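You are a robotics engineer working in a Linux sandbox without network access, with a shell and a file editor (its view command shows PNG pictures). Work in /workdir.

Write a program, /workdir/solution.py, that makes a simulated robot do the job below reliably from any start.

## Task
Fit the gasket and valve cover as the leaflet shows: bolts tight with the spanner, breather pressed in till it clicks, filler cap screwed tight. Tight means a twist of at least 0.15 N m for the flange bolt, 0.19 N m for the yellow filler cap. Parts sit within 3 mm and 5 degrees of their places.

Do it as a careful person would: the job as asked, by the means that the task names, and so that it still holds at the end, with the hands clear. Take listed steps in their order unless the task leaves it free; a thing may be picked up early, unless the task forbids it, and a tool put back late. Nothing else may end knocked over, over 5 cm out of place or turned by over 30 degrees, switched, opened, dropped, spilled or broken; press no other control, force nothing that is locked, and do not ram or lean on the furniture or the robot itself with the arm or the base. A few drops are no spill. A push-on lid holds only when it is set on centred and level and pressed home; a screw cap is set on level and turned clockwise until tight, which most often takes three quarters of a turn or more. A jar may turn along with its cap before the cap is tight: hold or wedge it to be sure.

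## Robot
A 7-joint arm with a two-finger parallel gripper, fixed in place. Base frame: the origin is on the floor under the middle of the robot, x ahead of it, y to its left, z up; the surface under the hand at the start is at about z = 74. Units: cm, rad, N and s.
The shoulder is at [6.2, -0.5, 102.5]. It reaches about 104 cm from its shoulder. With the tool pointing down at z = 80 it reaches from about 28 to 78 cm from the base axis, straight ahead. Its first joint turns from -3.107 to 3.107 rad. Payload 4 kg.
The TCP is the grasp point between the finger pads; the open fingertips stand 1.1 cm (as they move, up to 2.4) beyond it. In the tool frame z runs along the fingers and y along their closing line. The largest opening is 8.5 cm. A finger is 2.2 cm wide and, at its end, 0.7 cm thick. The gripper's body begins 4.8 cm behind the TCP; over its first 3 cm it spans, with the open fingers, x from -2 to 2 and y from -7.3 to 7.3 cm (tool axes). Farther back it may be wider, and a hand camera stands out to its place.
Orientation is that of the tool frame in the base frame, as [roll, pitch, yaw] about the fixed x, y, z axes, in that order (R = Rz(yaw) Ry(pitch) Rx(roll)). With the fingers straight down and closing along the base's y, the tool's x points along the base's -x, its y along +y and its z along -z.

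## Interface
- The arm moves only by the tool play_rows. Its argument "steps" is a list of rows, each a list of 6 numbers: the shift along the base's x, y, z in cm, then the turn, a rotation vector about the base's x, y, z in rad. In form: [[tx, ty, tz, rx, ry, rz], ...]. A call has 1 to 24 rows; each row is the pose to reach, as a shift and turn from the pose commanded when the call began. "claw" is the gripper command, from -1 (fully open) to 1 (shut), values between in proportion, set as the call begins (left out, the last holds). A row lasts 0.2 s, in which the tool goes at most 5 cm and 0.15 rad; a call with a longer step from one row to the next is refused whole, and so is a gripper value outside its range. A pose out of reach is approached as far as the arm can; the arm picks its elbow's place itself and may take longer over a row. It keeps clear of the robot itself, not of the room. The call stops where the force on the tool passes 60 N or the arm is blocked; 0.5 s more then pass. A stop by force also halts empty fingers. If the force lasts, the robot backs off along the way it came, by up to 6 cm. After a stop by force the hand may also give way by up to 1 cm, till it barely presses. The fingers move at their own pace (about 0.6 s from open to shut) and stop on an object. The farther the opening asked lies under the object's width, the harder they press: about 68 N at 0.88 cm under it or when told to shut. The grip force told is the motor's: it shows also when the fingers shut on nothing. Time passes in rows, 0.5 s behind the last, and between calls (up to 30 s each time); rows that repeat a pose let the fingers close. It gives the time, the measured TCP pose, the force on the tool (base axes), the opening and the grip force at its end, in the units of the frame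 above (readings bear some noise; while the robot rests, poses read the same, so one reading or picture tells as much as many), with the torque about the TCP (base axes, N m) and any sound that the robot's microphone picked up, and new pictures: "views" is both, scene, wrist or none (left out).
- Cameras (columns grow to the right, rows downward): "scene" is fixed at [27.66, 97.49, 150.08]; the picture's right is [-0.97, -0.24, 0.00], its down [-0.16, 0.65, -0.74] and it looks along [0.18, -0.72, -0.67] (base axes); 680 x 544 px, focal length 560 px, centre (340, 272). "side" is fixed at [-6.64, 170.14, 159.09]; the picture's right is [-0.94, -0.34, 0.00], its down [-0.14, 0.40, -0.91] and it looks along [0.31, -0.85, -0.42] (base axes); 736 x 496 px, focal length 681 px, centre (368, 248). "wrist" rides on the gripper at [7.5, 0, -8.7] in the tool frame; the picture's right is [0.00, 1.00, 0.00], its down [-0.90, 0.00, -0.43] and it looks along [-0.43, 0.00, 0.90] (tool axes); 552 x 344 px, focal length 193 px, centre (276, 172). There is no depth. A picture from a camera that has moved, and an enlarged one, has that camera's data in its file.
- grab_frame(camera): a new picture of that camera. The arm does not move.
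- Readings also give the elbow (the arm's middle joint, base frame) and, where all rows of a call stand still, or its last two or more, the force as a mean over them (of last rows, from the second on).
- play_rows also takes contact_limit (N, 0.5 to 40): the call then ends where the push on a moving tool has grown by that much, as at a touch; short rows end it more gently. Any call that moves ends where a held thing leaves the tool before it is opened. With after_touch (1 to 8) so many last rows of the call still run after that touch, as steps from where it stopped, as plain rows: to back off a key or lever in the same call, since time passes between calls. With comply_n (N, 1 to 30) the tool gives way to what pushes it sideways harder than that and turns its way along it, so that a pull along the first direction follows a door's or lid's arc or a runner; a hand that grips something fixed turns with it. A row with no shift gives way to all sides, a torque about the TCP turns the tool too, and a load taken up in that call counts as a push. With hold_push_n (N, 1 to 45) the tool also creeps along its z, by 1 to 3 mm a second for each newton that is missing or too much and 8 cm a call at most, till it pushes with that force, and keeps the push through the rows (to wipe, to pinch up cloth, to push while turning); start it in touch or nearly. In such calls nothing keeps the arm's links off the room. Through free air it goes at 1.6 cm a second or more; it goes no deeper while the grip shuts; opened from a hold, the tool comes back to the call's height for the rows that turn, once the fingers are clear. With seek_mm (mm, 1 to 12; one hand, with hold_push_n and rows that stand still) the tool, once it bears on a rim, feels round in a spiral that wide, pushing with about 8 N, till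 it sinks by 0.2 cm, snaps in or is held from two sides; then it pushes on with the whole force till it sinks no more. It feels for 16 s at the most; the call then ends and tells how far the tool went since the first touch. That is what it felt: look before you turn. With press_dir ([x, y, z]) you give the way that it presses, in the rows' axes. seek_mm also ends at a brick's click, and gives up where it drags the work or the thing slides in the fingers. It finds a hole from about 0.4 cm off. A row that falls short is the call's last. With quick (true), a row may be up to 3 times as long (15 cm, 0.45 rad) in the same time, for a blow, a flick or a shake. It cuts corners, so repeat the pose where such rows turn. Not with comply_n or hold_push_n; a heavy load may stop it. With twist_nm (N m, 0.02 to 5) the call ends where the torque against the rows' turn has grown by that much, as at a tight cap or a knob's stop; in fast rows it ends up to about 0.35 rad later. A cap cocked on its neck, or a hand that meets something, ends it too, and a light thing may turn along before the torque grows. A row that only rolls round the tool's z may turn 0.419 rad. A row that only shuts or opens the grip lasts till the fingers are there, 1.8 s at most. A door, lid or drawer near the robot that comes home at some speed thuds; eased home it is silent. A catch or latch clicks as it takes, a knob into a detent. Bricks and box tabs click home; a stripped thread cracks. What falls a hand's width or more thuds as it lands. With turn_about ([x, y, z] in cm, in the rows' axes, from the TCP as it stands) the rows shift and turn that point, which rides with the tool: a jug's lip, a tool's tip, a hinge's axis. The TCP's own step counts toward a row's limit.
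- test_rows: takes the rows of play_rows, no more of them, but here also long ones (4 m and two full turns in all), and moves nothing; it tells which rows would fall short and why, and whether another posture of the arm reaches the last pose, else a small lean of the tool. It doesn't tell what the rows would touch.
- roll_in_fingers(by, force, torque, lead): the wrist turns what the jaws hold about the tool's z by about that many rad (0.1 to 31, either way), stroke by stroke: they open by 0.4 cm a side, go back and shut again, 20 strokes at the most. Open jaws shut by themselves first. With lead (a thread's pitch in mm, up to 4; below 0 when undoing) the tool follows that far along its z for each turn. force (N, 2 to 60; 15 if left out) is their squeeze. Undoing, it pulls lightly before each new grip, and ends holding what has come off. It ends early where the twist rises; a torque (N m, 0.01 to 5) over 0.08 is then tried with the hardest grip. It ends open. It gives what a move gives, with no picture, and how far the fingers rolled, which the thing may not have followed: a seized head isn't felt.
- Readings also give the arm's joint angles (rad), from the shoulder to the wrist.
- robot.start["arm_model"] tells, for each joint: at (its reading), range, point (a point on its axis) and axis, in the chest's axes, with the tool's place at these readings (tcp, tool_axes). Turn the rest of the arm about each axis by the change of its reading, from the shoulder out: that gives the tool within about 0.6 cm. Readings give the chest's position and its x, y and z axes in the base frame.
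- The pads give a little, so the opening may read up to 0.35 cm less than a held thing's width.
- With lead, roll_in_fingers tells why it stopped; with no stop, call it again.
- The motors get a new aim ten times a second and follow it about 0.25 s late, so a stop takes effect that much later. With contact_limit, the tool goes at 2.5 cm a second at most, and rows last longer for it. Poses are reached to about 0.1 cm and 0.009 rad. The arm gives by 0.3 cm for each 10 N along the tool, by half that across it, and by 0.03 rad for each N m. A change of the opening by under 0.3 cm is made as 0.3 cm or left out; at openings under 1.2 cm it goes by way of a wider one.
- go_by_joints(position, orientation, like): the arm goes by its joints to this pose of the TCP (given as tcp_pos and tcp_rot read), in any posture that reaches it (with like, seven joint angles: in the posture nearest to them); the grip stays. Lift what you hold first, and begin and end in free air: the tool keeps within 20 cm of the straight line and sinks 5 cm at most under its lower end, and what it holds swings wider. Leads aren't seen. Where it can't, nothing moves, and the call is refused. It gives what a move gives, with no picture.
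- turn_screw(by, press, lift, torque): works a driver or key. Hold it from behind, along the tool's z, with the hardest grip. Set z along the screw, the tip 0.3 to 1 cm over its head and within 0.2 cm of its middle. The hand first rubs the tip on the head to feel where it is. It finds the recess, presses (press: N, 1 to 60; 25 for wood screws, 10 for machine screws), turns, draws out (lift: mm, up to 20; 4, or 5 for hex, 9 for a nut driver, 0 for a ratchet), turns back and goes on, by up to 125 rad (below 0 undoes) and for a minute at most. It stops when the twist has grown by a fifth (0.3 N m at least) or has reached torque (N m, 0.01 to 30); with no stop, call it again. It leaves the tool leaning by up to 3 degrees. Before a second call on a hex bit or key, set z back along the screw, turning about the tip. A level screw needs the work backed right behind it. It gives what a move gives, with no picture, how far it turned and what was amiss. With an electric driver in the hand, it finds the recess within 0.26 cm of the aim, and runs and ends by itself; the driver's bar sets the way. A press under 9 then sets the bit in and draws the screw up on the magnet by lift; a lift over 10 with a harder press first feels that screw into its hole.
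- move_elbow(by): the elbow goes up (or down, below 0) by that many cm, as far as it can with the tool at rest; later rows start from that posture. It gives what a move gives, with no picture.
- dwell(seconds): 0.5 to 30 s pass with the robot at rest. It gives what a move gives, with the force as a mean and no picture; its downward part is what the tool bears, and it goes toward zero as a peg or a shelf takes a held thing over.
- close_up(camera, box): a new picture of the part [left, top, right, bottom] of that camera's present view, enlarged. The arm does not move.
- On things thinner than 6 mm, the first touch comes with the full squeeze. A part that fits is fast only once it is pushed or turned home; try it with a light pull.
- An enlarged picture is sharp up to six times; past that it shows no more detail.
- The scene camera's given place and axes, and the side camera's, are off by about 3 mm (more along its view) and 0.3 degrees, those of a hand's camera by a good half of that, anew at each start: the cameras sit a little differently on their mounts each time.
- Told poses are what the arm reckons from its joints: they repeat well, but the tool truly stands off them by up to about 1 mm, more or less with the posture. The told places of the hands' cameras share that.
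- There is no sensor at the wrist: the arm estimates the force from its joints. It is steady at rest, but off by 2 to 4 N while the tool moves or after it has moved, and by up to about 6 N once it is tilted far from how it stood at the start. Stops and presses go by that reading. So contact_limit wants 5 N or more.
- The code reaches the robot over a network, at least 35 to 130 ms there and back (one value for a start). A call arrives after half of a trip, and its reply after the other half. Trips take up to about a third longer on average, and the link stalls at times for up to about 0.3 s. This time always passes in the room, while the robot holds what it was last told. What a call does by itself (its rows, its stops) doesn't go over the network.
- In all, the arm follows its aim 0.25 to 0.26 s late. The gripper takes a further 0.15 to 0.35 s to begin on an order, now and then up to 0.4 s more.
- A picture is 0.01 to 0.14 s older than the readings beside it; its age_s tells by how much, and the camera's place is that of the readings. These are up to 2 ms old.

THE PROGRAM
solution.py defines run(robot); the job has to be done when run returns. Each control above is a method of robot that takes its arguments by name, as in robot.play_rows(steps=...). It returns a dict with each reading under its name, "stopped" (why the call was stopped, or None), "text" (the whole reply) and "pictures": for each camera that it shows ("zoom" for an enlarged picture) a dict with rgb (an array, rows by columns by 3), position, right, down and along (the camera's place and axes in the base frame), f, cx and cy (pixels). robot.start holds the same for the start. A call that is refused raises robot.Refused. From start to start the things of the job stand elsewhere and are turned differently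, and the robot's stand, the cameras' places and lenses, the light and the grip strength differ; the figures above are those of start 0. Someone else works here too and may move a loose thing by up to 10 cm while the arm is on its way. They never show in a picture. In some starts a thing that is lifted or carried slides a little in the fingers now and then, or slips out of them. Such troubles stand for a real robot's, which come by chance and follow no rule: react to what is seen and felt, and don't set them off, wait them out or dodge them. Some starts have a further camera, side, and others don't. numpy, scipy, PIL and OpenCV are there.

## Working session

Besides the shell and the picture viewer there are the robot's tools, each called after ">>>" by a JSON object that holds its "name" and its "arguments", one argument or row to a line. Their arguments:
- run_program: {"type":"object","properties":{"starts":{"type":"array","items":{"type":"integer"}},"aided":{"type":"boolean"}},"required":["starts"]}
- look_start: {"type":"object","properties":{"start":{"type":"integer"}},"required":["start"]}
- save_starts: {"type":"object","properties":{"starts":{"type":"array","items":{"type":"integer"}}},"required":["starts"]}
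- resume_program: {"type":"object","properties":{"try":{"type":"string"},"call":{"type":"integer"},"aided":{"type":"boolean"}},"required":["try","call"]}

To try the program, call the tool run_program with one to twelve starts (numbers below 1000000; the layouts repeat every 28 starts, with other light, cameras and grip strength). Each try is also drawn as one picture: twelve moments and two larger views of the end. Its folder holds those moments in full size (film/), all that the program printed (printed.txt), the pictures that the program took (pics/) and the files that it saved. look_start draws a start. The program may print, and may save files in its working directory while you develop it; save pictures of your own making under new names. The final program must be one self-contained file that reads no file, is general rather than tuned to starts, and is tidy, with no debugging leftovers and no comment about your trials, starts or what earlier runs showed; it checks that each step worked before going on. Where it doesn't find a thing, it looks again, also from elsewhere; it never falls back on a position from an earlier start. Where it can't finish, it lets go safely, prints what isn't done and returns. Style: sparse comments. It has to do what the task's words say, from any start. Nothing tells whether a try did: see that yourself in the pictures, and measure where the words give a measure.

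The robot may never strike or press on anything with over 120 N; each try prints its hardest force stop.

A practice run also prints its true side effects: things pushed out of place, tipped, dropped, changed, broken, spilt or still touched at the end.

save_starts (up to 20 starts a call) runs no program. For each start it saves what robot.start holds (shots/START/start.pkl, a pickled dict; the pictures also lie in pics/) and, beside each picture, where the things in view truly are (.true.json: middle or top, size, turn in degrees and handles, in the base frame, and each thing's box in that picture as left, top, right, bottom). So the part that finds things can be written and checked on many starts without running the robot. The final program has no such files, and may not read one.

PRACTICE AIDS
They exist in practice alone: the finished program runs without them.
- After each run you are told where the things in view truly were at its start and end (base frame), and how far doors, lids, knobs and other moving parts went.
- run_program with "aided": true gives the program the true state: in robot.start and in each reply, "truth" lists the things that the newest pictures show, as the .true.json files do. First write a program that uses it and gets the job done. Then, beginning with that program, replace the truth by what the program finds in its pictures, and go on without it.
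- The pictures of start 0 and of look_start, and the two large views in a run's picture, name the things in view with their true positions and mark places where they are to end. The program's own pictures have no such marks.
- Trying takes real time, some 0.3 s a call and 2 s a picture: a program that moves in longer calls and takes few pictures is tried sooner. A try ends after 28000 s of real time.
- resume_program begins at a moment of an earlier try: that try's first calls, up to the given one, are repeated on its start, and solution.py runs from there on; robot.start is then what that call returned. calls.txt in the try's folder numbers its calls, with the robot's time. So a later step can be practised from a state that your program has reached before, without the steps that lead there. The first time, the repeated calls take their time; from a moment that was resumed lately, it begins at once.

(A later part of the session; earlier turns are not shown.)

```bash
cd /workdir; cat src/f_bench.py src/g_holds.py
```

```text
# ---------------------------------------------------------------- keeping track of the bench

# What is fixed round the cylinder head, as boxes from the middle of its foot.
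FIXTURES = ([((-27, -64, -5), (60, 64, 0)), ((-9, -14, 0), (9, 14, 0.8)),
             ((-5.5, -13, 0), (5.5, 13, HEAD_HEIGHT)), ((-1.8, -11, 0), (1.8, 11, HEAD_HEIGHT + 2.6)),
             ((-19, -8, 0), (-16, 8, 2.2)), ((-19, -10, 0), (-16, 10, 0.4)),
             ((-19, 19.5, 0), (-16, 22.5, 2.2)), ((-19, 17.7, 0), (-16, 24.3, 0.4)),
             ((-19.3, -34, 0), (-15.7, -20, 0.4)), ((-2.2, -38.5, 0), (0.2, -22.5, 0.9))]
            + [((-19.3, y - 0.5, 0), (-15.7, y + 0.5, 1.6)) for y in (-31.5, -22.5)]
            + [((-8.7, y - 31.1, 0), (6.7, y - 29.9, 1.4)) for y in (-7.4, -2, 2, 7.4)]
            + [((x - 1, y - 1, HEAD_HEIGHT - 2), (x + 1, y + 1, HEAD_HEIGHT)) for x, y in BOLT_HOLES]
            + [((x - 0.45, y - 0.45, 0), (x + 0.45, y + 0.45, z)) for s in (-1, 1) for x, y, z in (
                (-17.5, 9 * s, 0.85), (-17.5, 21 + 2.4 * s, 0.85), (-17.5, -27 + 6.2 * s, 0.85),
                (-7.7, 12.7 * s, 1.25), (7.7, 12.7 * s, 1.25))])
SPANNER_REST = (-17.5, -27)
SURVEY = ((-12, -26), (-15, 8), (-14, 42), (6, 32))
SURVEY_AGAIN = ((10, 4), (6, -18), (-19, -10), (-19, 24), (0, 20), (0, 52), (-8, -46))
OUTLOOKS = sorted(((turn, back, aside, more) for turn in (0, 0.4, -0.4, 0.9, -0.9, 1.5, -1.5, np.pi)
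                   for back in (0, 0.15, -0.15, 0.3, -0.3, 0.45, 0.6, 0.8) for aside in (0, 0.2, -0.2, 0.5, -0.5, 0.7, -0.7)
                   for more in (0, 4, 9)), key=lambda o: abs(o[0]) + 2 * np.hypot(o[1], o[2]) + 0.08 * o[3])


def corners(frame, x, y):
    return frame([[i * x, j * y, 0] for i in (-1, 1) for j in (-1, 1)])


class Bench:
    """What is where, and the looking that finds it out."""

    def __init__(self, arm):
        self.arm = arm
        self.head = self.leaflet = None
        self.loose = {part: [] for part in PARTS + (stick,)}
        self.fitted = {part: [] for part in PARTS}
        self.lost = {}

    @property
    def top(self):
        return self.head.at_height(TABLE)

    def obstacles(self, *skip, extra=()):
        items = [(self.top, low - 0.1 * (X + Y), high + 0.1 * (X + Y)) for low, high in FIXTURES]
        sheet = self.leaflet * Pose(R=rot(Y * np.arctan2(LEAFLET[0], LEAFLET[2])))
        items.insert(SHEET, (sheet, (-1.2, -LEAFLET[1] - 1.2, 0), (14, LEAFLET[1] + 1.2, np.hypot(*LEAFLET[::2]) + 1)))
        for part in PARTS:
            for pose in self.loose[part] + self.fitted[part]:
                items += part.boxes(pose) if pose not in skip else []
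        return Boxes(items + list(extra))

    def hiding(self):
        return HEAD.placed(self.head) + [piece for pose in self.fitted[cover] for piece in COVER.placed(pose)]

    def go(self, goal, q, *load):
        self.arm.go(goal, self.obstacles(), q, *load)

    def look(self, target, distance, yaw=None, unlike=(), axis=ORIGIN):
        """Brings the hand camera to see target steeply, but well aside from the views unlike round axis, if it can."""
        across = np.eye(3) - np.outer(axis, axis)
        outward = heading(bearing(target - SHOULDER))
        yaw = bearing(outward) if yaw is None else yaw
        obstacles = self.obstacles()
        for turn, back, aside, more in OUTLOOKS:
            tilt = np.cross(outward, Z) * back + outward * aside
            sight = rot(tilt) @ Z
            if any(unit(across @ sight) @ unit(across @ (view.pose.p - target)) > np.cos(0.42) for view in unlike):
                continue
            pose = self.arm.eye(target, distance + more, yaw + turn, tilt)
            q = posture(pose, 0.25)
            beam = np.array([np.r_[target + sight * d, 1.0] for d in range(7, 18, 2)])
            if q is not None and obstacles.gaps(beam).min() > 0 and obstacles.to_arm(q, hand_spheres(FULLY_OPEN)) > 2:
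                self.arm.go(pose, obstacles, q)
                return True
        return False

    def balance(self, view, camera):
        rgb, seen = view.plan(self.top * Pose([-8, 0, 0]), (17, 60), 0.5)
        colour = np.median(rgb[seen], 0)
        self.arm.gain[camera] = self.arm.gain[camera] * BENCH_COLOUR * colour.sum() / colour

    def find_head(self):
        arm = self.arm
        plate = find_plate([arm.cameras["scene"], arm.cameras["wrist"]])
        for turn in (0.7, -1.4, 0.7):
            if plate is None:
                arm.play([arm.aim.turned(Z * a, SHOULDER) for a in np.linspace(0, turn, 24)], contact_limit=25)
                plate = find_plate([arm.snap(arm.pose.p, camera, 999) for camera in ("scene", "wrist")])
        if plate is None:
            raise Missing("the cylinder head was not found")
        self.head = plate.at_height(TABLE + HEAD_HEIGHT)
        self.balance(arm.cameras["scene"], "scene")
        self.leaflet = find_leaflet(arm.snap(plate.p, "scene", 999), self.top) or self.top * Pose(13 * X)
        self.look(self.top([-12, 0, 0]), 42, self.head.yaw)
        self.balance(arm.snap(self.head.p, margin=999), "wrist")
        self.head = Fit([arm.snap(corners(self.head, 7.6, 13), margin=3)], HEAD, self.head, (2, 2, 0, 0, 0, 0.1), 2.0).pose
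        pads = Shape([finger_pieces(arm.opening, Pose())[k] for k in (0, 1, 4, 5)], finger_cue)
        view = arm.snap(arm.pose(pads.points), margin=0.3)
        fingers = max((Fit([view], pads, arm.pose.shifted(d * view.pose.R[:, 2]), [0.3] * 3 + [0.005] * 3, 0.4)
                       for d in (-0.8, -0.4, 0, 0.4)), key=lambda fit: fit.quality)
        block, fits = self.top * Pose([-17.5, 0, 2.2]), []
        for turn in (1.4, 0, -1.4):
            self.look(block.p, 24, self.head.yaw + turn)
            fits.append(Fit([arm.snap(block(BLOCK.points), margin=2)], BLOCK, block, (1, 1, 0.3, 0, 0, 0.05), 0.7))
        arm.correction["wrist"], block = calibrate([fingers], fits)
        dev_log('cal', fingers.quality, *[f.quality for f in fits])  # DEV
        fit = Fit(self.ear_views(self.head), HEAD, self.head, (1, 1, 0, 0, 0, 0.05), 0.8, finest=0.15)
        say('head', fit.pose, fit.quality, 'corr', arm.correction["wrist"], 'block', fit.pose.inv() * block)  # DEV
        if fit.quality < 0.5:
            raise Trouble("the cylinder head was not seen clearly")
        self.head = fit.pose

    def ear_views(self, frame):
        """Enlarged pictures of the four bolt holes, with the hand turned either way so that its errors cancel."""
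        views = []
        for turn in (-1.4, 1.4):
            if self.look(frame.p, 30, self.head.yaw + turn, views[:1]):
                views += [self.arm.snap(frame([0.8 * x, y, 0]), margin=4) for x, y in BOLT_HOLES]
        if not views:
            raise Trouble("the cylinder head cannot be looked at")
        return views

    def pictures(self, part, pose):
        if not part.large:
            return [self.arm.snap(pose(part.shape.points), margin=1.5)]
        height = part.shape.points[:, 2].max()
        return [self.arm.snap(pose(cuboid((-7.6, 3 * s, 0), (7.6, 13 * s, height))), margin=1) for s in (-1, 1)]

    def scan(self, place):
        area = self.top * Pose([place[0], place[1], 0])
        self.look(area.p, 42, self.head.yaw)
        view = self.arm.snap(corners(area, 15, 24))
        return {part: find(view, part, (area, (20, 28)), self.hiding()) for part in PARTS}

    def survey(self):
        scans = [self.scan(place) for place in SURVEY]
        for part in PARTS:
            middle, known = part.shape.middle, self.loose[part]
            for fit in sorted((fit for scan in scans for fit in scan[part]), key=lambda f: -f.score):
                if len(known) < part.count and all(np.linalg.norm(fit.pose(middle) - p(middle)) > 1 for p in known):
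                    known.append(part.plain(fit.pose))
            dev_log(part.name, *[(np.round(f.pose.p[:2]).tolist(), round(float(f.score), 2), round(float(f.quality), 2)) for s in scans for f in s[part]])  # DEV
        say('survey', *[dev_err(part, pose) for part in PARTS for pose in self.loose[part]])  # DEV

    def measure(self, part, guess):
        """The pose of a part that lies near guess, from two or three sides; None if it is not there."""
        views, middle, slim = [], part.shape.middle, part.breadth < 3
        hiding = self.hiding() if guess(middle)[2] < self.head.p[2] - 2 else []
        for sides in (1, 2, 3):
            look = partial(self.look, guess(middle), 26 if part.large else 20, unlike=views)
            if look(axis=guess.R[:, 0] * slim) or look():
                views += self.pictures(part, guess)
            if not views:
                break
            score, other = match(views, part, self.obstacles()) if sides == 3 else (0, None)
            fit = identify(views, part, [guess, other] if score > 0.05 else [guess], hiding)
            say('measure', part.name, sides, fit.quality, float(score), dev_err(part, fit.pose))  # DEV
            if fit.quality > 0.35:
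                guess = part.plain(fit.pose)
            if sides > 1 and fit.quality > part.sure - 0.15 * (score > 0.12):
                return self.at_rest(part, guess, views, hiding)
        return None

    def at_rest(self, part, pose, views, hiding):
        """The usual way of lying that is nearest to pose, unless the part seems to be propped on something."""
        rest = min((flat(pose.p * (X + Y), pose.yaw) * r for r in part.rests), key=partial(part.apart, pose))
        rest = part.plain(Fit(views, part.shape, rest, part.freedom, 0.3, hiding).pose)
        propped = part.large or self.obstacles().gaps(carried(rest, part.specks)).min() < -0.2
        say('rest', part.apart(pose, rest), propped, dev_err(part, rest))  # DEV
        return rest if part.apart(pose, rest) < (0.25 if part.round else 0.6) + 0.4 * (not propped) else pose

    def overviews(self, target, radius, distance, axis=ORIGIN):
        views = []
        for _ in range(3):
            if self.look(target, distance, unlike=views, axis=axis):
                views.append(self.arm.snap(circle(target, radius)))
        return views

    def search(self, part, place):
        """Looks round a place for a part that may lie any way up and on top of anything."""
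        above = np.r_[place[:2], TABLE + 40]
        target = above - Z * (min(self.obstacles().hit(above, -Z[None])[0][0], 40) - 1)
        views, rejected = self.overviews(target, 24 if part.large else 19, 42), []
        while views and len(rejected) < 3:
            score, guess = match(views, part, self.obstacles(extra=rejected))
            say('search', part.name, len(views), float(score), guess, dev_err(part, guess))  # DEV
            if score < (0.04 if part is bolt else 0.1):
                break
            pose = self.measure(part, guess)
            if pose:
                return pose
            rejected.append((guess, part.shape.points.min(0), part.shape.points.max(0)))
        if views and part is spanner:
            self.search_askew(views)
        return None

    def search_askew(self, views):
        score, guess = match(views, stick, self.obstacles())
        say('stick', float(score), guess, dev_err(stick, guess))  # DEV
        if score > 0.4:
            score, guess = match(views + self.overviews(guess.p, 17, 30, guess.R[:, 0]), stick, self.obstacles())
            say('stick2', float(score), guess, dev_err(stick, guess))  # DEV
        if score > stick.sure:
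            self.loose[stick] = [guess]
            raise Askew("the spanner does not lie flat")

    def locate(self, part, guess=None):
        """Where a loose part lies now. If it is not at guess, it is looked for nearby and then all over."""
        if guess:
            self.loose[part].remove(guess)
            self.lost[part] = guess(part.shape.middle)
        pose = guess and self.measure(part, guess)
        last = self.lost.get(part, self.head.p)
        places = [last] + [self.top([x, y, 0]) for x, y in SURVEY + SURVEY_AGAIN]
        for place in sorted(places, key=lambda p: np.linalg.norm(p - last)):
            pose = pose or self.search(part, place)
        if not pose:
            raise Missing("the %s was not found" % part.name)
        self.lost.pop(part, None)
        self.loose[part] = [other for other in self.loose[part] if part.apart(other, pose) > 1] + [pose]
        return pose


# ---------------------------------------------------------------- ways to hold things

UPRIGHT = rot(Y * np.pi / 2)
HOVER = 4.0


def pinch(at, yaw, lean, width):
    """The tool pose whose pads reach down to the point at, the hand leaning towards its camera."""
    pose = down(ORIGIN, yaw).turned(np.cross(Z, heading(yaw)) * lean)
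    middle, corner = pose([[0.65 * np.clip(k * lean, -1, 1), 0, fingertip(width) - 0.45] for k in (1.2, 1e3)])
    return pose.shifted(at - np.r_[middle[:2], corner[2] - 0.45])


def between_pads(point, width, depth):
    return abs(point[0]) < 0.9 and point[2] < fingertip(width) - depth


class Hold:
    """tool is the grasp in the thing's frame, held the thing in the tool's frame once the jaws have squared it.

    A hold that is not direct serves only to lay the thing down somewhere better.
    """

    def __init__(self, tool, width, gape, cost, squared=None, direct=True):
        self.tool, self.width, self.gape, self.cost, self.direct = tool, width, gape, cost, direct
        self.held = (squared or tool).inv()


def gasket_holds():
    walls = [(x, y, side * np.pi / 2, 1.35, cost + (side * y > 0)) for side in (-1, 1)
             for x, y, cost in ((-4.72, 4.3, 0), (-4.72, -4.3, 0), (4.72, 0, 1))]
    ends = [(0, y, yaw, 1.55, 3) for y in (-12.1, 12.1) for yaw in (0, np.pi)]
    for (x, y, yaw, width, cost), lean in product(walls + ends, (0, -0.3, 0.3, -0.6)):
        direct = abs(lean) < 0.4 and cost < 3
        yield Hold(pinch([x, y, -0.1], yaw, lean, width), width, 3.0, cost + 3 * abs(lean), direct=direct)
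        yield Hold(pinch([x, y, 0.07], yaw, lean, width), width, width + 0.9, 2 + cost + 5 * abs(lean), direct=direct)


def cover_holds():
    for lean in np.radians([0, -8, 8, -16, 16, -24, 24, -32, 32, -40, -48]):
        for quarter in range(4):
            width, gape, cost = (4.0, 6.2, 0) if quarter % 2 else (8.0, FULLY_OPEN, 2.5)
            yield Hold(pinch([0, -0.3, 3.65], quarter * np.pi / 2, lean, width), width, gape, cost + 3 * abs(lean))


def cap_holds():
    for yaw, lean, skew in product((0, np.pi), (0, -0.25, 0.25, -0.5, 0.5, -0.75), (0, 0.35, -0.35)):
        square = pinch([0, 0, 2.3], yaw, lean, 1.2)
        yield Hold(flat(ORIGIN, skew) * square, 1.2, 3.0 + 2 * abs(skew), 2 * abs(lean) + 3 * abs(skew), square)
    for k, lean in product(range(12), np.arange(-11, 13) * np.pi / 12):
        width, tool = (4.6, 5.15)[k % 2], pinch(ORIGIN, k * np.pi / 6, lean, 5)
        tool = tool.shifted(1.55 * Z - tool(Z * (fingertip(width) - 0.75)))
        yield Hold(tool, width, width + 1.6, 1.5 + k % 2 + 2 * abs(lean), direct=abs(lean) < 0.8)


def spanner_holds():
    for side in (Pose(), OVER):
        for x, lean in ((-5.2, 0.0), (-5.2, 0.3), (-5.2, 0.45), (-5.2, 0.6), (-7.4, -0.35), (-9.0, -0.55), (-9.0, -0.75)):
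            yield Hold(side * pinch([x, 0, -0.71], 0, lean, 0.9), 0.9, 2.6, abs(lean))
        for x, yaw, lean, roll, depth, gape in product((-7.4, -5.2, -9.8, -2.8, -12.4), (0, np.pi), (0, -0.3, 0.3, -0.6, 0.6),
                                                       (0, 0.1, -0.1), (0.7, 0.41, 0.24), (2.6, 1.7)):
            square = pinch([x, 0, -depth], yaw, lean, 0.8)
            cost = 5 + 0.3 * abs(x + 7) + 2 * abs(lean) + 20 * abs(roll) - 3 * depth - gape
            yield Hold(side * Pose(R=rot(X * roll)) * square, 1.0 + 0.03 * x, gape, cost, side * square, direct=False)


def stick_holds():
    for x, yaw, lean, roll, depth, gape in product((0, -3, 3, -5.5, 5.5), (0, np.pi), (0, -0.45, 0.45, -0.9, 0.9),
                                                   (0, 0.35, -0.35, 0.7, -0.7, 1.1, -1.1), (1.1, 0.6, 0.25), (3.8, 2.4)):
        square = pinch([x, 0, -depth], yaw, lean, 0.65)
        cost = 5 + 0.15 * abs(x) + abs(lean) + 1.5 * abs(roll) - depth - 0.8 * gape
        yield Hold(Pose(R=rot(X * roll)) * square, 0.65, gape, cost, square, direct=False)


def rod_holds(sites, ends):
    """Holds across a bolt or breather at sites (x of the pads, x of what they pinch, width, depths), and between its ends.

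    The direct ones are at the first site, with the camera on the side that will be up.
    """
    rolls = [0.1, -0.1, 0.2, -0.2] + list(np.arange(1, 12) * np.pi / 6)
    turns = [(skew, 0) for skew in (0, 0.3, -0.3, 0.6, -0.6)] + [(0, roll) for roll in rolls]
    for (k, (x, pinched, width, depths)), yaw, lean in product(enumerate(sites), (np.pi, 0),
                                                               (1.25, 0.85, 0.5, 0.25, 0.05, -0.25, -0.5, -0.75)):
        place = x + (k == 0) * np.sign(x) * 0.3 * np.sin(2 * abs(lean))
        for depth in depths[:1 if lean > 0.5 else None]:
            square = pinch([place, 0, -depth], yaw, lean, width)
            cost = 0.8 * abs(lean - 0.3) + 4 * (depths[0] - depth) + 1.5 * (k > 0) + (lean > 0.5)
            if k and not between_pads(square.inv()(X * pinched), width, 0.1):
                continue
            for (skew, roll), room in product(turns, (1.3, 0.7)):
                if not (k and abs(skew) > 0.3) and (roll < 0.3 or (depth, room) == (depths[0], 1.3)):
                    yield Hold(Pose(R=rot(X * roll)) * square.turned(Z * skew, X * place), width,
                               room + 2.2 * np.tan(abs(skew)) + width / np.cos(skew),
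                               cost + 4 * abs(skew) + 8 * min(abs(roll), 0.3) + 1.3 - room,
                               square, direct=k == 0 and yaw > 0 and lean > 0)
    length = ends[1] - ends[0]
    for yaw, aside, lean, depth in product((-np.pi / 2, np.pi / 2), (0, -0.35, 0.35, -0.65, 0.65),
                                           (0, -0.12, 0.12, -0.25, 0.25, -0.37, 0.37, -0.5, 0.5, -0.75), (0.5, 0.28, 0.12)):
        tool = pinch([sum(ends) / 2, aside, -depth], yaw, lean, length)
        if between_pads(tool.inv().p, length, 0.03):
            yield Hold(tool, length, length + 1.3, 3.5 + abs(lean) + 2 * abs(aside) - depth, direct=False)


HOLDS = {part: sorted(holds, key=lambda hold: hold.cost) for part, holds in (
    (gasket, gasket_holds()), (cover, cover_holds()), (cap, cap_holds()), (spanner, spanner_holds()),
    (stick, stick_holds()),
    (bolt, rod_holds([(1.3, 1.3, 0.58, (0.42, 0.3, 0.18)), (3.0, 3.0, 0.58, (0.28, 0.14)), (4.2, 3.7, 0.58, (0.2, 0.12)),
                      (-0.7, -0.1, 1.22, (0.55, 0.35))], (-0.83, 4.3))),
    (breather, rod_holds([(-1.45, -1.0, 1.9, (0.75, 0.5, 0.25)), (-3.4, -3.0, 1.0, (0.7, 0.3)),
                          (1.35, 0.75, 1.17, (0.7, 0.3))], (-3.4, 1.2))))}


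def way_out(tool):
    """The steepest direction in which the fingers pass by what is between them."""
    return unit(Z - tool.R[:, 1] * tool.R[2, 1])


def ease(pose, obstacles, widths, rise=HOVER, clearance=0.04):
    """How awkward it is to come down to pose, and the posture above it; None if it cannot be done."""
    if pose.R[2, 2] > 0.1 or abs(pose.R[2, 1]) > 0.85:
        return None
    spheres, up = np.vstack([hand_spheres(round(w, 1)) for w in widths]), way_out(pose)
    needed = clearance + 0.6 * ramp(spheres[:, 2], 0.0, -7.0)
    tips = spheres[spheres[:, 2] > 0]
    if obstacles.gaps(carried(pose, tips)).min() < clearance:
        return None
    gaps = obstacles.gaps(carried(pose, spheres)) - needed
    q = posture(pose) if gaps.min() >= 0 else None
    above = None if q is None else follow(q, between(pose, pose.shifted(rise * up), 2))
    if above is None or obstacles.to_arm(q, HAND_BODY) < 0.6 or obstacles.to_arm(above, spheres) < 0.3:
        return None
    passing = min(obstacles.gaps(carried(pose.shifted(d * up), tips)).min() for d in (0.35, rise / 2))
    tight = max(1.0 - gaps[spheres[:, 2] < -2].min(), 0) + 4 * max(0.35 - passing, 0)
    return (max(awkwardness(q), awkwardness(above)) + tight, above) if passing > min(clearance, 0) else None


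def easiest(goals, held, obstacles, widths, **options):
    """The goal to which a held thing is brought most easily, as (cost, goal, posture above it); or None."""
    ways = [(ease(goal * held.inv(), obstacles, widths, **options), goal) for goal in goals]
    return min(((way[0], goal, way[1]) for way, goal in ways if way), key=lambda w: w[0], default=None)


def choose_hold(holds, thing, obstacles, onward, **options):
    """The best of the holds as (cost, hold, posture above it), or None; onward gives a hold's later cost, or None."""
    best, feasible = None, 0
    for hold in holds:
        if best and hold.cost >= best[0] or feasible > 15:
            break
        way = ease(thing * hold.tool, obstacles, (hold.width, hold.gape), **options)
        later = way and onward(hold, obstacles)
        feasible += later is not None
        if later is not None and (not best or hold.cost + way[0] + later < best[0]):
            best = hold.cost + way[0] + later, hold, way[1]
    return best


def within_grasp(part, thing, obstacles):
    return any(ease(thing * hold.tool, obstacles, (hold.width, hold.gape)) for hold in HOLDS[part])


def touches(points):
    """Tool poses that rest the shut fingertips on any of the points, the most upright first."""
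    tilts = [ORIGIN] + [lean * heading(k * np.pi / 4) for lean in (0.2, 0.45, 0.75) for k in range(8)]
    for tilt, point, k in product(tilts, points, range(12)):
        pose = down(ORIGIN, bearing(point) + k * np.pi / 6).turned(tilt)
        tips = pose(hand_spheres(0)[:, :3]) - 0.33 * Z
        yield pose.shifted(point - tips[tips[:, 2] < tips[:, 2].min() + 0.1].mean(0))


def upright_at(point):
    return [Pose(point, rot(Z * a) @ UPRIGHT) for a in np.radians(np.arange(0, 360, 15))]
```

```bash
cd /workdir; cat src/d_parts.py; cat dev/lg.sh; ls runs/032_start84 | head -30; cat dev/pv.py
```

```text
# ---------------------------------------------------------------- how the things look

BENCH_COLOUR = np.array([0.430, 0.333, 0.237])


def ramp(x, zero, one):
    return np.clip((x - zero) / (one - zero), 0, 1)


def hues(rgb):
    """Logarithms of red over green and of green over blue."""
    c = np.log(cv2.GaussianBlur(rgb.astype(np.float32), (0, 0), 0.6) + 3)
    return c[..., 0] - c[..., 1], c[..., 1] - c[..., 2]


def greenness(rgb):
    u, v = hues(rgb)
    return v - u


def brightness(rgb):
    level = cv2.GaussianBlur(rgb.astype(np.float32).mean(-1), (0, 0), 0.5)
    return level / (np.percentile(level[::4, ::4], 75) + 1)


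def green_cue(rgb):
    u, v = hues(rgb)
    return ramp(u, -0.12, -0.35) * (v > -0.05)


def yellow_cue(rgb):
    u, v = hues(rgb)
    return ramp(1 - 1.5 * np.exp(-v), 0.0, 0.3) * ramp(v - 1.3 * u, 0.02, 0.2)


def grey_cue(rgb):
    u, v = hues(rgb)
    return ramp(np.abs(u) + np.abs(v), 0.5, 0.15)


def steel_cue(rgb):
    """Grey, and a shade greener than the cover's alloy."""
    return grey_cue(rgb) * (1 + 15 * np.clip(cv2.blur(greenness(rgb), (3, 3)), -0.05, 0.06))


def metal_cue(rgb):
    return grey_cue(rgb) * ramp(brightness(rgb), 0.25, 0.5)


def black_cue(rgb):
    return grey_cue(rgb) * ramp(brightness(rgb), 0.95, 0.65)


def cork_cue(rgb):
    u, v = hues(rgb)
    return ramp(u + v, 0.66, 0.82) * ramp(v - u, 0.0, 0.1) * ramp(v - u, 0.5, 0.35)


def hole_cue(rgb):
    return -1.2 * np.log(brightness(rgb) + 0.35)


def dark_cue(rgb):
    u, v = hues(rgb)
    return 2 * hole_cue(rgb) - np.abs(u) - np.abs(v)


def finger_cue(rgb):
    return 2.0 * np.dstack(hues(rgb) + (0.5 * np.log(brightness(rgb) + 0.5),))


def any_edge(rgb):
    return 3.5 * np.dstack(hues(rgb) + (np.log(brightness(rgb) + 0.4),))


# ---------------------------------------------------------------- the things' shapes, in cm

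def finger_pieces(width, pose):
    h, tip, pieces = width / 2, fingertip(width), []
    arc = np.linspace(0, np.pi / 2, 5)
    edge = [(s * (0.65 + 0.45 * np.cos(a)), tip - 0.45 + 0.45 * np.sin(a)) for s in (-1, 1) for a in arc]
    edge += [(-1.1, tip - 3.75), (1.1, tip - 3.75)]
    for side in (np.array([1, -1, 1]), np.ones(3)):
        pieces += [side * [(x, y, z) for x, z in edge for y in (h, h + 0.65)],
                   side * np.vstack([cuboid((-0.75, h + 0.6, tip - 4), (0.75, h + 1.3, tip - 1.2)),
                                     cuboid((-0.75, h + 0.6, tip - 4), (0.75, h + 1.1, tip - 0.65))]),
                   side * cuboid((-1.4, h + 0.1, tip - 6.5), (1.4, h + 3.3, tip - 4.2)),
                   side * cuboid((-2.0, h + 0.1, tip - 8.0), (2.0, h + 1.4, tip - 3.8))]
    return [pose(piece) for piece in pieces]


BOLT_HOLES = np.array([[-6.4, 9.5], [6.4, -5.5], [-6.4, -9.5], [6.4, 5.5]])


def ears(low, high, radius=1.15):
    return [np.vstack([post(x, y, [(low, radius), (high, radius)], 24),
                       cuboid((0.7 * x, y - 0.95, low), (x, y + 0.95, high))]) for x, y in BOLT_HOLES]


HEAD_HEIGHT = 7.8
HEAD = Shape([cuboid((-5.5, -13, -6.5), (5.5, 13, 0), 0.2)] + ears(-2.0, 0, 1.12), metal_cue,
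             [circle([x, y, 0], 0.37) for x, y in BOLT_HOLES], hole_cue)

GASKET_THICK = 0.3
GASKET = Shape([cuboid((-5.4, -12.9, 0), (-4.05, 12.9, 0.3)) * s for s in ([1, 1, 1], [-1, 1, 1])]
               + [cuboid((-5.4, 11.35, 0), (5.4, 12.9, 0.3)) * s for s in ([1, 1, 1], [1, -1, 1])]
               + ears(0, 0.3, 1.17), any_edge)

BOSS_HEIGHT = 3.4
FILLER = np.array([0.0, 8.1, 4.4])
GROMMET = np.array([0.0, -8.6, 4.0])
COVER = Shape([cuboid((-4.55, -11.8, 0), (4.55, 11.8, 3.4), 0.2), cuboid((-5.4, -12.9, 0), (5.4, 12.9, 0.5), 0.15),
               cuboid((-2, -4.3, 3), (2, 3.7, 5.4), 0.2), post(*FILLER[:2], [(3, 2.1), (FILLER[2], 2.05)])]
              + ears(0, BOSS_HEIGHT, 1.12), metal_cue,
              [circle([x, y, BOSS_HEIGHT], 0.39) for x, y in BOLT_HOLES] + [circle(GROMMET, 1.03)], hole_cue)

# A bolt's x runs from the underside of its flange to its tip, the breather's from its shoulder down its spigot.
BOLT = Shape([rod([(-0.82, 0.574), (-0.1, 0.574)], 6), rod([(-0.12, 0.66), (0, 0.66)]),
              rod([(0, 0.28), (4.2, 0.28), (4.3, 0.19)])], yellow_cue)
BOLT_HEAD = Shape(BOLT.pieces[:2], yellow_cue)
BREATHER = Shape([rod([(-2.0, 0.92), (0, 0.92)]), rod([(0, 0.585), (1.05, 0.585), (1.2, 0.47)]),
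                  rod([(-3.0, 0.43), (-1.9, 0.43)]), rod([(-3.4, 0.41), (-2.97, 0.515)])], dark_cue)

CAP_RIM = np.array([(2.4 + 0.2 * np.cos(6 * a)) * heading(a) for a in np.radians(np.arange(-30, 31, 6))] + [(0, 0, 0)])
CAP = Shape([np.vstack([CAP_RIM + Z * 1.02, CAP_RIM + Z * 2.08]) @ rot(Z * k * np.pi / 3) for k in range(6)]
            + [cuboid((-2.14, -0.56, 2), (2.14, 0.56, 3.38), 0.2), post(0, 0, [(0, 1.35), (0.25, 1.58), (1.1, 1.58)])],
            yellow_cue)


def face(outline):
    return np.array([(x, y, 0.0) for x, y in outline])


# The spanner's sides mirror the bench, so only its top counts. Its origin lies between the jaws, its shaft along -x.
JAW_ANGLE = np.radians(15)
JAWS = [face(o) * [1, s, 1] @ rot(Z * JAW_ANGLE).T for s in (-1, 1) for o in (
    [(-1.24, 0), (-1.24, 0.54), (-0.47, 1.02), (-0.47, 0)], [(-0.47, 0.3), (-0.47, 1.02), (-0.22, 0.52)],
    [(-0.47, 0.52), (-0.47, 1.02), (0.24, 1.06), (0.82, 0.77), (0.89, 0.52)])]
SPANNER = Shape(JAWS + [face([(-14.1, -0.3), (-14.1, 0.3), (-1.1, 0.5), (-1.1, -0.5)]), circle([-14.8, 0, 0], 0.77)],
                steel_cue)

# All that can be told of a spanner that stands on edge or leans on something.
STICK = Shape([rod([(-8.2, 0.6), (8.2, 0.6)], 8)])

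# The leaflet's upper corner, from the middle of its foot.
LEAFLET = np.array([12.7, 21.0, 27.7])

BLOCK = Shape(rims=[circle([0, y, 0], 0.35) for y in (-6, -2, 2, 6)], rim_cue=hole_cue)

TABLE = 74.0
FLAT_FREEDOM = (1.0, 1.0, 0, 0, 0, 0.25)
ABOUT, OVER = Pose(R=rot(Z * np.pi)), Pose(R=rot(X * np.pi))


class Part:
    """A loose thing: its shape, what makes it stand out, how well it must fit, and the ways it usually lies."""

    def __init__(self, name, shape, cue, sure, rests, count=1):
        self.name, self.shape, self.cue, self.sure, self.rests, self.count = name, shape, cue, sure, rests, count
        _, self.breadth, self.size = np.sort(np.ptp(shape.points, axis=0))
        self.large = self.size > 20
        self.round = shape in (BOLT, BREATHER, STICK)
        self.freedom = np.add(FLAT_FREEDOM, (0, 0, 0, 0.4 * (shape is BOLT), 0, 0))
        self.askew = self.freedom + (0, 0, 0.3, 0.08 * (shape not in (SPANNER, BREATHER)), 0.08, 0)
        self.skin, self.normals = skin(shape.pieces, 240 if self.large else 120)
        self.specks = np.column_stack([self.skin, np.zeros(len(self.skin))])

    def twins(self, pose):
        """The poses in which it would show much the same outline."""
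        turns = np.arange(12) * np.pi / 6 if self.shape is CAP else (0, np.pi)
        sides = (Pose(), OVER) if self.shape in (CAP, SPANNER) else (Pose(),)
        middle = Pose(self.shape.middle * (X + Z))
        return [pose * middle * side * Pose(R=rot(Z * a)) * middle.inv() for side in sides for a in turns]

    def plain(self, pose):
        """The pose without a roll that makes no difference or cannot be seen."""
        if self.shape is GASKET:
            return pose if pose.R[2, 2] > 0 else pose * Pose(GASKET_THICK * Z) * OVER
        if not self.round and self.shape is not SPANNER:
            return pose
        x = pose.R[:, 0]
        y = unit(np.cross(Z, x) + 1e-6 * pose.R[:, 1]) * (1 if self.round else np.sign(pose.R[2, 2]))
        return Pose(pose.p, np.column_stack([x, y, np.cross(x, y)]))

    def apart(self, a, b):
        """How far the thing's ends lie apart between two poses."""
        points = self.shape.points * (X if self.round else 1)
        return np.linalg.norm(a(points) - b(points), axis=1).max()

    def boxes(self, pose):
        return [(pose, piece.min(0), piece.max(0)) for piece in self.shape.pieces + self.shape.rims[-1:]]


gasket = Part("gasket", GASKET, cork_cue, 0.5, [Pose(Z * (TABLE + z)) for z in (1.4, HEAD_HEIGHT, 0)])
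cover = Part("cover", COVER, metal_cue, 0.5, [Pose(Z * TABLE)])
bolt = Part("bolt", BOLT, yellow_cue, 0.7, [Pose(Z * (TABLE + 0.66), rot(Y * 0.09))], len(BOLT_HOLES))
spanner = Part("spanner", SPANNER, grey_cue, 0.55,
               [Pose(Z * (TABLE + z)) * side for z in (2.03, 0.48) for side in (Pose(), OVER)])
breather = Part("breather", BREATHER, black_cue, 0.6, [Pose(Z * (TABLE + 0.93))])
cap = Part("filler cap", CAP, yellow_cue, 0.75, [Pose(Z * TABLE)])
stick = Part("spanner", STICK, None, 0.48, [Pose(Z * (TABLE + 0.6), rot(X * 0.55))])
PARTS = (gasket, cover, bolt, spanner, breather, cap)
#!/bin/bash
# lg.sh RUN_START fromMark toMark [pattern]
n=${1%_*}; s=${1#*_}; f=$(ls -d /workdir/runs/$(printf %03d $n)_start$s /workdir/runs/$(printf %03d $n)_start${s}_* 2>/dev/null | head -1)/log.txt
sed -n "/^MARK $2 /,/^MARK $3 /p" $f | grep -E "${4:-^(#|MARK)}" | cut -c1-${W:-200}
calls.txt
film
film.png
fits.pkl
log.txt
pics
printed.txt
solution.py
state_0.txt
state_1.txt
state_2.txt
state_3.txt
state_4.txt
state_4r.txt
state_4rr.txt
state_4rrr.txt
state_4rrrr.txt
state_4rrrrr.txt
state_4rrrrrr.txt
state_4rrrrrrr.txt
v001.pkl
v002.pkl
v003.pkl
v004.pkl
v005.pkl
v006.pkl
v007.pkl
v008.pkl
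v009.pkl
v010.pkl
# usage: pv.py RUN n1 n2 a-b ... [-c cols] [-k scale] [-raw]
exec(open('/workdir/dev/u.py').read())
a=sys.argv[1:];cols=3;k=1.0;raw=False
if '-c' in a: i=a.index('-c');cols=int(a[i+1]);del a[i:i+2]
if '-k' in a: i=a.index('-k');k=float(a[i+1]);del a[i:i+2]
if '-raw' in a: a.remove('-raw');raw=True
ims=[];run=None
for t in a:
    if '_' in t:
        n,s=t.split('_');run=os.path.basename(glob.glob('/workdir/runs/%03d_start%s'%(int(n),s))[0] if glob.glob('/workdir/runs/%03d_start%s'%(int(n),s)) else glob.glob('/workdir/runs/%03d_*'%int(n))[0]);F={}
        try:
            f=open(rundir(run)+'/fits.pkl','rb')
            while True:
                rec,q,p,R=pickle.load(f)
                for m in {r[0] for r in rec}: F[m]=([r for r in rec if r[0]==m],q)
        except (EOFError,FileNotFoundError): pass
        N=len(glob.glob(rundir(run)+'/v[0-9]*.pkl'))
        continue
    ns=range(N-int(t[1:])+1,N+1) if t[0]=='L' else range(int(t.split('-')[0]),int(t.split('-')[-1])+1)
    for n in ns:
        v=pic(run,n);kk=k*552/v.rgb.shape[1] if v.rgb.shape[0]<400 else k*344/v.rgb.shape[0]*1.28
        im=cv2.resize(v.rgb,None,fx=kk,fy=kk,interpolation=cv2.INTER_CUBIC if kk>=1 else cv2.INTER_AREA);q=''
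        if n in F and not raw:
            q='%.2f'%F[n][1]
            for _,P,Q,W in F[n][0]:
                for p,qq,w in zip(P,Q,W):
                    good=w>.2 and np.linalg.norm(p-qq)<2
                    cv2.circle(im,tuple(np.round(((p+.5)*kk-.5)*16).astype(int).tolist()),12,(0,255,0) if good else (255,0,0),-1,cv2.LINE_AA,4)
        h=int(344*k);o=max(0,(im.shape[0]-h)//2);im=im[o:o+h]
        ims.append(lab(im,'%s #%d %s %s'%(run[9:],n,[w for w in v.who if w not in('tiles','<listcomp>')][0],q)))
show(ims,cols)
```

```bash
cd /workdir; W=260 dev/lg.sh 32_84 3 4r '.' | head -90
```

```text
MARK 3 65 lay the cover cpu 38
66 146.9 go_b {} [58.59, 25.14, 96.38] [-3.079, -0.256, 1.135] F [2.4, -2.3, 1.3] T [0.28, 0.28, 0.09] o 2.03 0.0   swing/go q [0.311, 0.614, -0.023, 1.3, -0.243, 1.105, 0.913]
67 150.3 go_b {} [64.55, 43.39, 93.38] [-3.138, -0.138, 0.641] F [0.4, -0.9, 1.6] T [0.05, -0.05, 0.06] o 2.03 0.0   swing/go q [0.641, 1.086, 0.033, 0.422, -0.035, 1.496, 0.014]
PIC 36 wrist ['pictures', 'measure', 'locate', 'locate']
PIC 37 wrist ['pictures', 'measure', 'locate', 'locate']
# measure cover 1 0.7 0.0 cov?
70 155.2 go_b {} [59.14, 39.37, 89.13] [-3.14, -0.588, 0.641] F [3.0, -0.3, 1.7] T [-0.04, 0.18, 0.23] o 2.03 0.0   swing/go q [0.634, 0.654, 0.0, 1.649, -0.019, 0.251, 0.024]
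PIC 38 wrist ['pictures', 'measure', 'locate', 'locate']
PIC 39 wrist ['pictures', 'measure', 'locate', 'locate']
# measure cover 2 0.73 0.0 cov?
# rest 0.15 True cov?
73 157.9 play {'claw': -0.46} [59.15, 39.39, 89.13] [-3.14, -0.586, 0.64] F [3.1, -0.6, 1.8] T [-0.01, 0.2, 0.25] o 6.23 0.2  ['mean force: [3.15, -0.67, 1.66]'] grip/grasp q [0.634, 0.654, 0.0, 1.648, -0.019, 0.253, 0.024]
74 161.8 go_b {} [69.13, 46.24, 83.96] [3.14, -0.422, 1.468] F [0.3, -1.6, 2.6] T [-0.01, -0.05, 0.25] o 6.23 0.0   swing/go q [0.485, 1.208, -0.054, 0.532, -0.319, 1.171, 1.059]
# grasp cover 10 1.26 6.2 <[-0.0, -0.72, 5.98] [-114.0, -114.0, -24.2]>
PIC 40 wrist ['pictures', 'confirm', 'grasp', 'take']
PIC 41 wrist ['pictures', 'confirm', 'grasp', 'take']
# hover <[-0.05, -0.06, 0.0] [0.0, 0.0, 0.1]> 0.55
77 164.3 play {'contact_limit': 10} [69.09, 46.23, 79.97] [3.14, -0.422, 1.476] F [2.0, -2.3, 1.8] T [0.08, 0.17, 0.18] o 6.23 0.0   settle/grasp q [0.48, 1.248, -0.065, 0.571, -0.321, 1.1, 1.096]
78 166.1 play {'claw': 1.0} [69.07, 46.24, 80.0] [3.14, -0.424, 1.477] F [2.0, -1.4, 1.9] T [0.09, -0.12, 0.34] o 4.01 72.5  ['mean force: [2.03, -2.2, 2.07]'] grip/grasp q [0.478, 1.248, -0.066, 0.574, -0.321, 1.098, 1.1]
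79 168.5 play {'contact_limit': 25} [69.07, 46.19, 83.93] [-3.141, -0.419, 1.473] F [0.9, -1.6, -4.0] T [0.08, -0.08, 0.24] o 4.01 72.8   lift/grasp q [0.483, 1.215, -0.061, 0.518, -0.311, 1.187, 1.061]
80 170.3 play {} [69.1, 46.2, 93.99] [-3.14, -0.417, 1.475] F [0.5, -2.3, -5.9] T [0.32, 0.09, -0.01] o 4.01 72.8   lift/go q [0.492, 1.222, -0.051, 0.18, -0.295, 1.501, 0.955]
81 172.4 go_b {} [65.6, 30.26, 95.56] [-3.049, -0.389, 1.555] F [1.9, -0.2, -4.0] T [-0.1, 0.16, 0.14] o 4.01 72.8   swing/go q [0.265, 0.932, -0.068, 0.752, -0.347, 1.433, 1.312]
82 174.5 go_b {} [62.04, 14.32, 97.06] [-3.141, -0.421, 1.569] F [1.1, -1.2, -5.0] T [0.13, 0.05, 0.11] o 4.01 72.6   swing/go q [0.0, 0.675, -0.051, 1.222, -0.41, 1.253, 1.662]
83 175.7 play {} [62.05, 14.26, 92.07] [-3.141, -0.421, 1.569] F [0.3, -0.5, -4.4] T [-0.16, 0.02, -0.05] o 4.01 73.0   go/go q [-0.009, 0.723, -0.066, 1.302, -0.417, 1.134, 1.71]
PIC 42 wrist ['pictures', 'watch', 'carry', 'lay_cover']
PIC 43 wrist ['pictures', 'watch', 'carry', 'lay_cover']
# sight 0.71
# follow <[0.03, -0.01, -0.52] [-0.1, -0.1, 0.0]> cov?
86 177.0 play {} [62.04, 14.34, 92.58] [-3.141, -0.421, 1.569] F [0.3, -0.4, -4.4] T [-0.17, -0.07, -0.02] o 4.01 72.8   go/go q [-0.009, 0.719, -0.066, 1.293, -0.415, 1.145, 1.705]
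PIC 44 wrist ['pictures', 'watch', 'carry', 'lay_cover']
PIC 45 wrist ['pictures', 'watch', 'carry', 'lay_cover']
# sight 0.7
# follow <[0.01, 0.02, -0.04] [-0.1, -0.0, 0.1]> cov?
89 179.2 play {'contact_limit': 10} [62.0, 14.35, 89.59] [-3.14, -0.421, 1.569] F [1.3, -0.5, -4.3] T [-0.07, 0.07, 0.17] o 4.01 72.7   settle/steer q [0.002, 0.75, -0.049, 1.335, -0.442, 1.084, 1.747]
90 180.1 play {} [62.05, 14.35, 89.77] [-3.141, -0.421, 1.569] F [1.1, -1.9, -6.0] T [0.24, 0.0, 0.16] o 4.01 72.5   settle/steer q [0.002, 0.749, -0.049, 1.332, -0.442, 1.086, 1.745]
91 181.1 play {} [62.01, 14.26, 89.53] [-3.14, -0.421, 1.569] F [1.0, -2.1, -5.6] T [0.22, -0.04, 0.18] o 4.01 72.1   settle/steer q [0.0, 0.752, -0.049, 1.335, -0.442, 1.084, 1.749]
92 183.6 play {'contact_limit': 10} [62.08, 14.32, 88.56] [-3.141, -0.426, 1.573] F [0.8, -2.7, 0.5] T [0.65, 0.33, 0.56] o 4.01 72.6   lower/lay_cover q [-0.007, 0.766, -0.058, 1.344, -0.447, 1.061, 1.765]
# lower -0.09
93 185.8 play {'claw': -0.46} [62.06, 14.31, 88.55] [-3.141, -0.426, 1.571] F [0.9, -1.6, -1.3] T [0.26, -0.07, 0.17] o 6.23 0.0  ['mean force: [1.07, -1.65, -1.95]'] grip/release q [-0.007, 0.766, -0.058, 1.346, -0.447, 1.061, 1.765]
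94 188.2 play {'contact_limit': 25} [62.04, 14.32, 92.39] [3.14, -0.426, 1.573] F [1.2, -0.3, -0.8] T [0.18, 0.01, 0.08] o 6.23 0.1   release/lay_cover q [-0.005, 0.721, -0.056, 1.299, -0.429, 1.143, 1.719]
95 199.1 go_b {} [60.98, 20.94, 106.22] [3.14, -0.138, -1.395] F [1.5, -0.8, -0.9] T [0.08, 0.1, -0.01] o 6.23 0.1   swing/go q [0.44, 0.747, 0.024, 0.712, 0.119, 1.717, -1.801]
PIC 46 wrist ['ear_views', 'seated', 'lay_cover', 'f']
PIC 47 wrist ['ear_views', 'seated', 'lay_cover', 'f']
PIC 48 wrist ['ear_views', 'seated', 'lay_cover', 'f']
PIC 49 wrist ['ear_views', 'seated', 'lay_cover', 'f']
100 210.4 go_b {} [52.73, 6.9, 103.11] [2.714, -0.313, 1.499] F [0.9, 1.2, 1.1] T [-0.11, 0.0, 0.12] o 6.23 0.0   swing/go q [-0.065, 0.127, -0.04, 1.915, -0.415, 0.684, 1.724]
PIC 50 wrist ['ear_views', 'seated', 'lay_cover', 'f']
PIC 51 wrist ['ear_views', 'seated', 'lay_cover', 'f']
PIC 52 wrist ['ear_views', 'seated', 'lay_cover', 'f']
PIC 53 wrist ['ear_views', 'seated', 'lay_cover', 'f']
# laid cover <[0.06, -0.02, 0.03] [-0.1, -0.1, -0.0]> <[0.07, -0.01, 0.0] [0.0, 0.0, -0.0]> 0.86 0.9485428 0.07 0.07 cov? []
MARK 4 104 put in bolt 1 cpu 41
105 217.8 go_b {} [34.75, 34.28, 85.24] [3.14, -0.145, 0.876] F [2.5, -1.2, 1.2] T [0.17, 0.23, 0.03] o 6.23 0.1   swing/go q [0.862, 0.489, -0.01, 1.941, 0.01, 0.569, -0.003]
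PIC 54 wrist ['pictures', 'measure', 'locate', 'locate']
# measure bolt 1 1.0 0.0 bol?
107 221.4 go_b {} [38.67, 31.03, 83.82] [-2.64, -0.122, 0.806] F [0.0, -0.9, 1.0] T [-0.02, -0.21, -0.02] o 6.23 0.0   swing/go q [0.386, 0.663, -0.045, 1.824, -0.651, 0.86, 0.897]
PIC 55 wrist ['pictures', 'measure', 'locate', 'locate']
# measure bolt 2 0.88 0.0 bol?
# rest 0.06 False bol?
109 223.5 play {'claw': 0.56} [38.67, 31.03, 83.84] [-2.642, -0.122, 0.806] F [0.1, -0.7, 1.1] T [-0.07, -0.2, -0.01] o 1.88 0.0  ['mean force: [-0.09, -0.77, 0.94]'] grip/grasp q [0.386, 0.663, -0.045, 1.824, -0.651, 0.86, 0.897]
110 227.2 go_b {} [38.76, 39.15, 80.57] [-3.14, 0.162, 0.773] F [0.4, -1.5, 0.0] T [0.1, -0.07, -0.04] o 1.88 0.1   swing/go q [0.853, 0.841, -0.014, 1.396, -0.007, 1.066, -0.086]
# grasp bolt 0 0.04 1.88 <[1.16, 0.0, 2.06] [0.0, 165.7, -0.0]>
PIC 56 wrist ['pictures', 'confirm', 'grasp', 'take']
# hover <[-0.0, -0.01, -0.0] [0.0, 0.0, -0.2]> 0.92
112 229.7 play {'contact_limit': 10} [38.77, 39.13, 76.6] [-3.138, 0.164, 0.773] F [1.0, 0.0, 2.6] T [-0.12, 0.0, 0.07] o 1.88 0.0   settle/grasp q [0.852, 0.902, -0.016, 1.417, -0.007, 0.984, -0.086]
113 231.4 play {'claw': 1.0} [38.78, 39.13, 76.62] [-3.138, 0.162, 0.773] F [1.3, 0.2, 2.6] T [-0.14, 0.04, 0.06] o 0.55 69.8  ['mean force: [1.0, 0.17, 2.63]'] grip/grasp q [0.852, 0.902, -0.016, 1.417, -0.007, 0.984, -0.086]
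PIC 57 wrist ['picture', 'grasp', 'take', 'insert_bolt']
115 234.0 play {'contact_limit': 25} [38.83, 39.15, 80.58] [-3.138, 0.162, 0.773] F [0.2, -0.3, -0.8] T [-0.06, -0.16, 0.04] o 0.55 69.9   lift/grasp q [0.85, 0.841, -0.017, 1.396, -0.005, 1.066, -0.087]
116 238.4 go_b {} [46.52, 32.52, 90.46] [2.6, -0.339, 0.135] F [0.3, 1.6, 0.3] T [-0.26, -0.14, -0.01] o 0.55 69.6   swing/go q [1.004, 0.773, -0.005, 1.375, 0.609, 1.306, -1.225]
117 242.4 go_b {} [54.33, 26.04, 100.35] [3.119, -1.323, -0.761] F [0.4, 0.1, 1.2] T [0.05, -0.16, 0.09] o 0.55 70.6   swing/go q [1.066, 0.86, 0.031, 1.482, 1.197, 1.562, -2.365]
118 244.1 play {} [54.25, 25.95, 90.34] [3.136, -1.321, -0.78] F [1.6, 0.5, 1.5] T [0.23, 0.05, -0.06] o 0.55 69.8   go/go q [1.073, 1.04, 0.045, 1.489, 1.189, 1.485, -2.538]
PIC 58 wrist ['picture', 'watch', 'carry', 'insert_bolt']
# follow <[0.0, 0.0, 0.0] [0.0, 0.0, 0.0]> bol?
120 245.8 play {'contact_limit': 10} [54.27, 25.95, 88.92] [3.136, -1.321, -0.78] F [0.8, -0.9, 1.2] T [0.21, 0.01, 0.21] o 0.55 70.3   settle/steer q [1.066, 1.068, 0.031, 1.482, 1.197, 1.485, -2.564]
# aim bol? [-0.01, -0.05, 0.31]
121 248.7 play {'contact_limit': 6} [54.25, 26.0, 87.29] [3.136, -1.321, -0.78] F [0.4, -0.7, 2.0] T [0.3, 0.0, 0.15] o 0.55 70.2   lower/insert_bolt q [1.068, 1.101, 0.033, 1.473, 1.196, 1.477, -2.585]
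122 250.3 play {'claw': 0.39} [54.25, 26.0, 87.3] [3.136, -1.321, -0.78] F [0.7, -0.6, 2.1] T [0.22, -0.01, 0.06] o 2.6 0.1  ['mean force: [0.66, -0.46, 1.99]'] grip/withdraw q [1.068, 1.101, 0.033, 1.473, 1.196, 1.477, -2.585]
123 251.4 play {'claw': 0.39} [54.25, 26.0, 87.3] [3.136, -1.321, -0.78] F [0.9, -0.8, 1.8] T [0.21, -0.04, 0.06] o 2.6 0.1  ['mean force: [0.65, -0.47, 1.84]'] grip/release q [1.068, 1.101, 0.033, 1.473, 1.196, 1.477, -2.585]
124 253.6 play {'contact_limit': 25} [52.22, 28.09, 89.04] [3.136, -1.32, -0.78] F [-0.1, -0.8, 0.3] T [0.07, -0.3, 0.2] o 2.6 0.1   release/withdraw q [1.11, 1.079, 0.021, 1.445, 1.161, 1.529, -2.552]
125 254.8 play {} [52.21, 28.04, 94.06] [3.135, -1.32, -0.779] F [1.0, 0.6, 0.2] T [-0.05, -0.27, 0.08] o 2.6 0.0   lift/go q [1.114, 0.983, 0.026, 1.459, 1.157, 1.557, -2.475]
126 257.1 go_b {} [56.58, 24.46, 100.18] [-3.042, -0.731, -1.307] F [-0.4, -0.3, -1.6] T [-0.18, -0.14, 0.18] o 2.6 0.0   swing/go q [0.813, 0.806, 0.031, 1.037, 0.653, 1.607, -2.136]
127 259.4 go_b {} [60.98, 20.82, 106.24] [-3.14, -0.136, -1.401] F [0.2, 1.2, 3.1] T [-0.15, -0.04, 0.03] o 2.6 0.0   swing/go q [0.435, 0.74, 0.014, 0.723, 0.124, 1.709, -1.81]
PIC 59 wrist ['ear_views', 'seated', 'fit_bolt', 'f']
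PIC 60 wrist ['ear_views', 'seated', 'fit_bolt', 'f']
PIC 61 wrist ['ear_views', 'seated', 'fit_bolt', 'f']
PIC 62 wrist ['ear_views', 'seated', 'fit_bolt', 'f']
132 270.7 go_b {} [52.68, 6.92, 103.08] [2.712, -0.314, 1.497] F [1.4, -0.7, 0.4] T [0.14, 0.03, 0.27] o 2.6 0.2   swing/go q [-0.091, 0.127, -0.07, 1.918, -0.414, 0.677, 1.721]
PIC 63 wrist ['ear_views', 'seated', 'fit_bolt', 'f']
PIC 64 wrist ['ear_views', 'seated', 'fit_bolt', 'f']
PIC 65 wrist ['ear_views', 'seated', 'fit_bolt', 'f']
```

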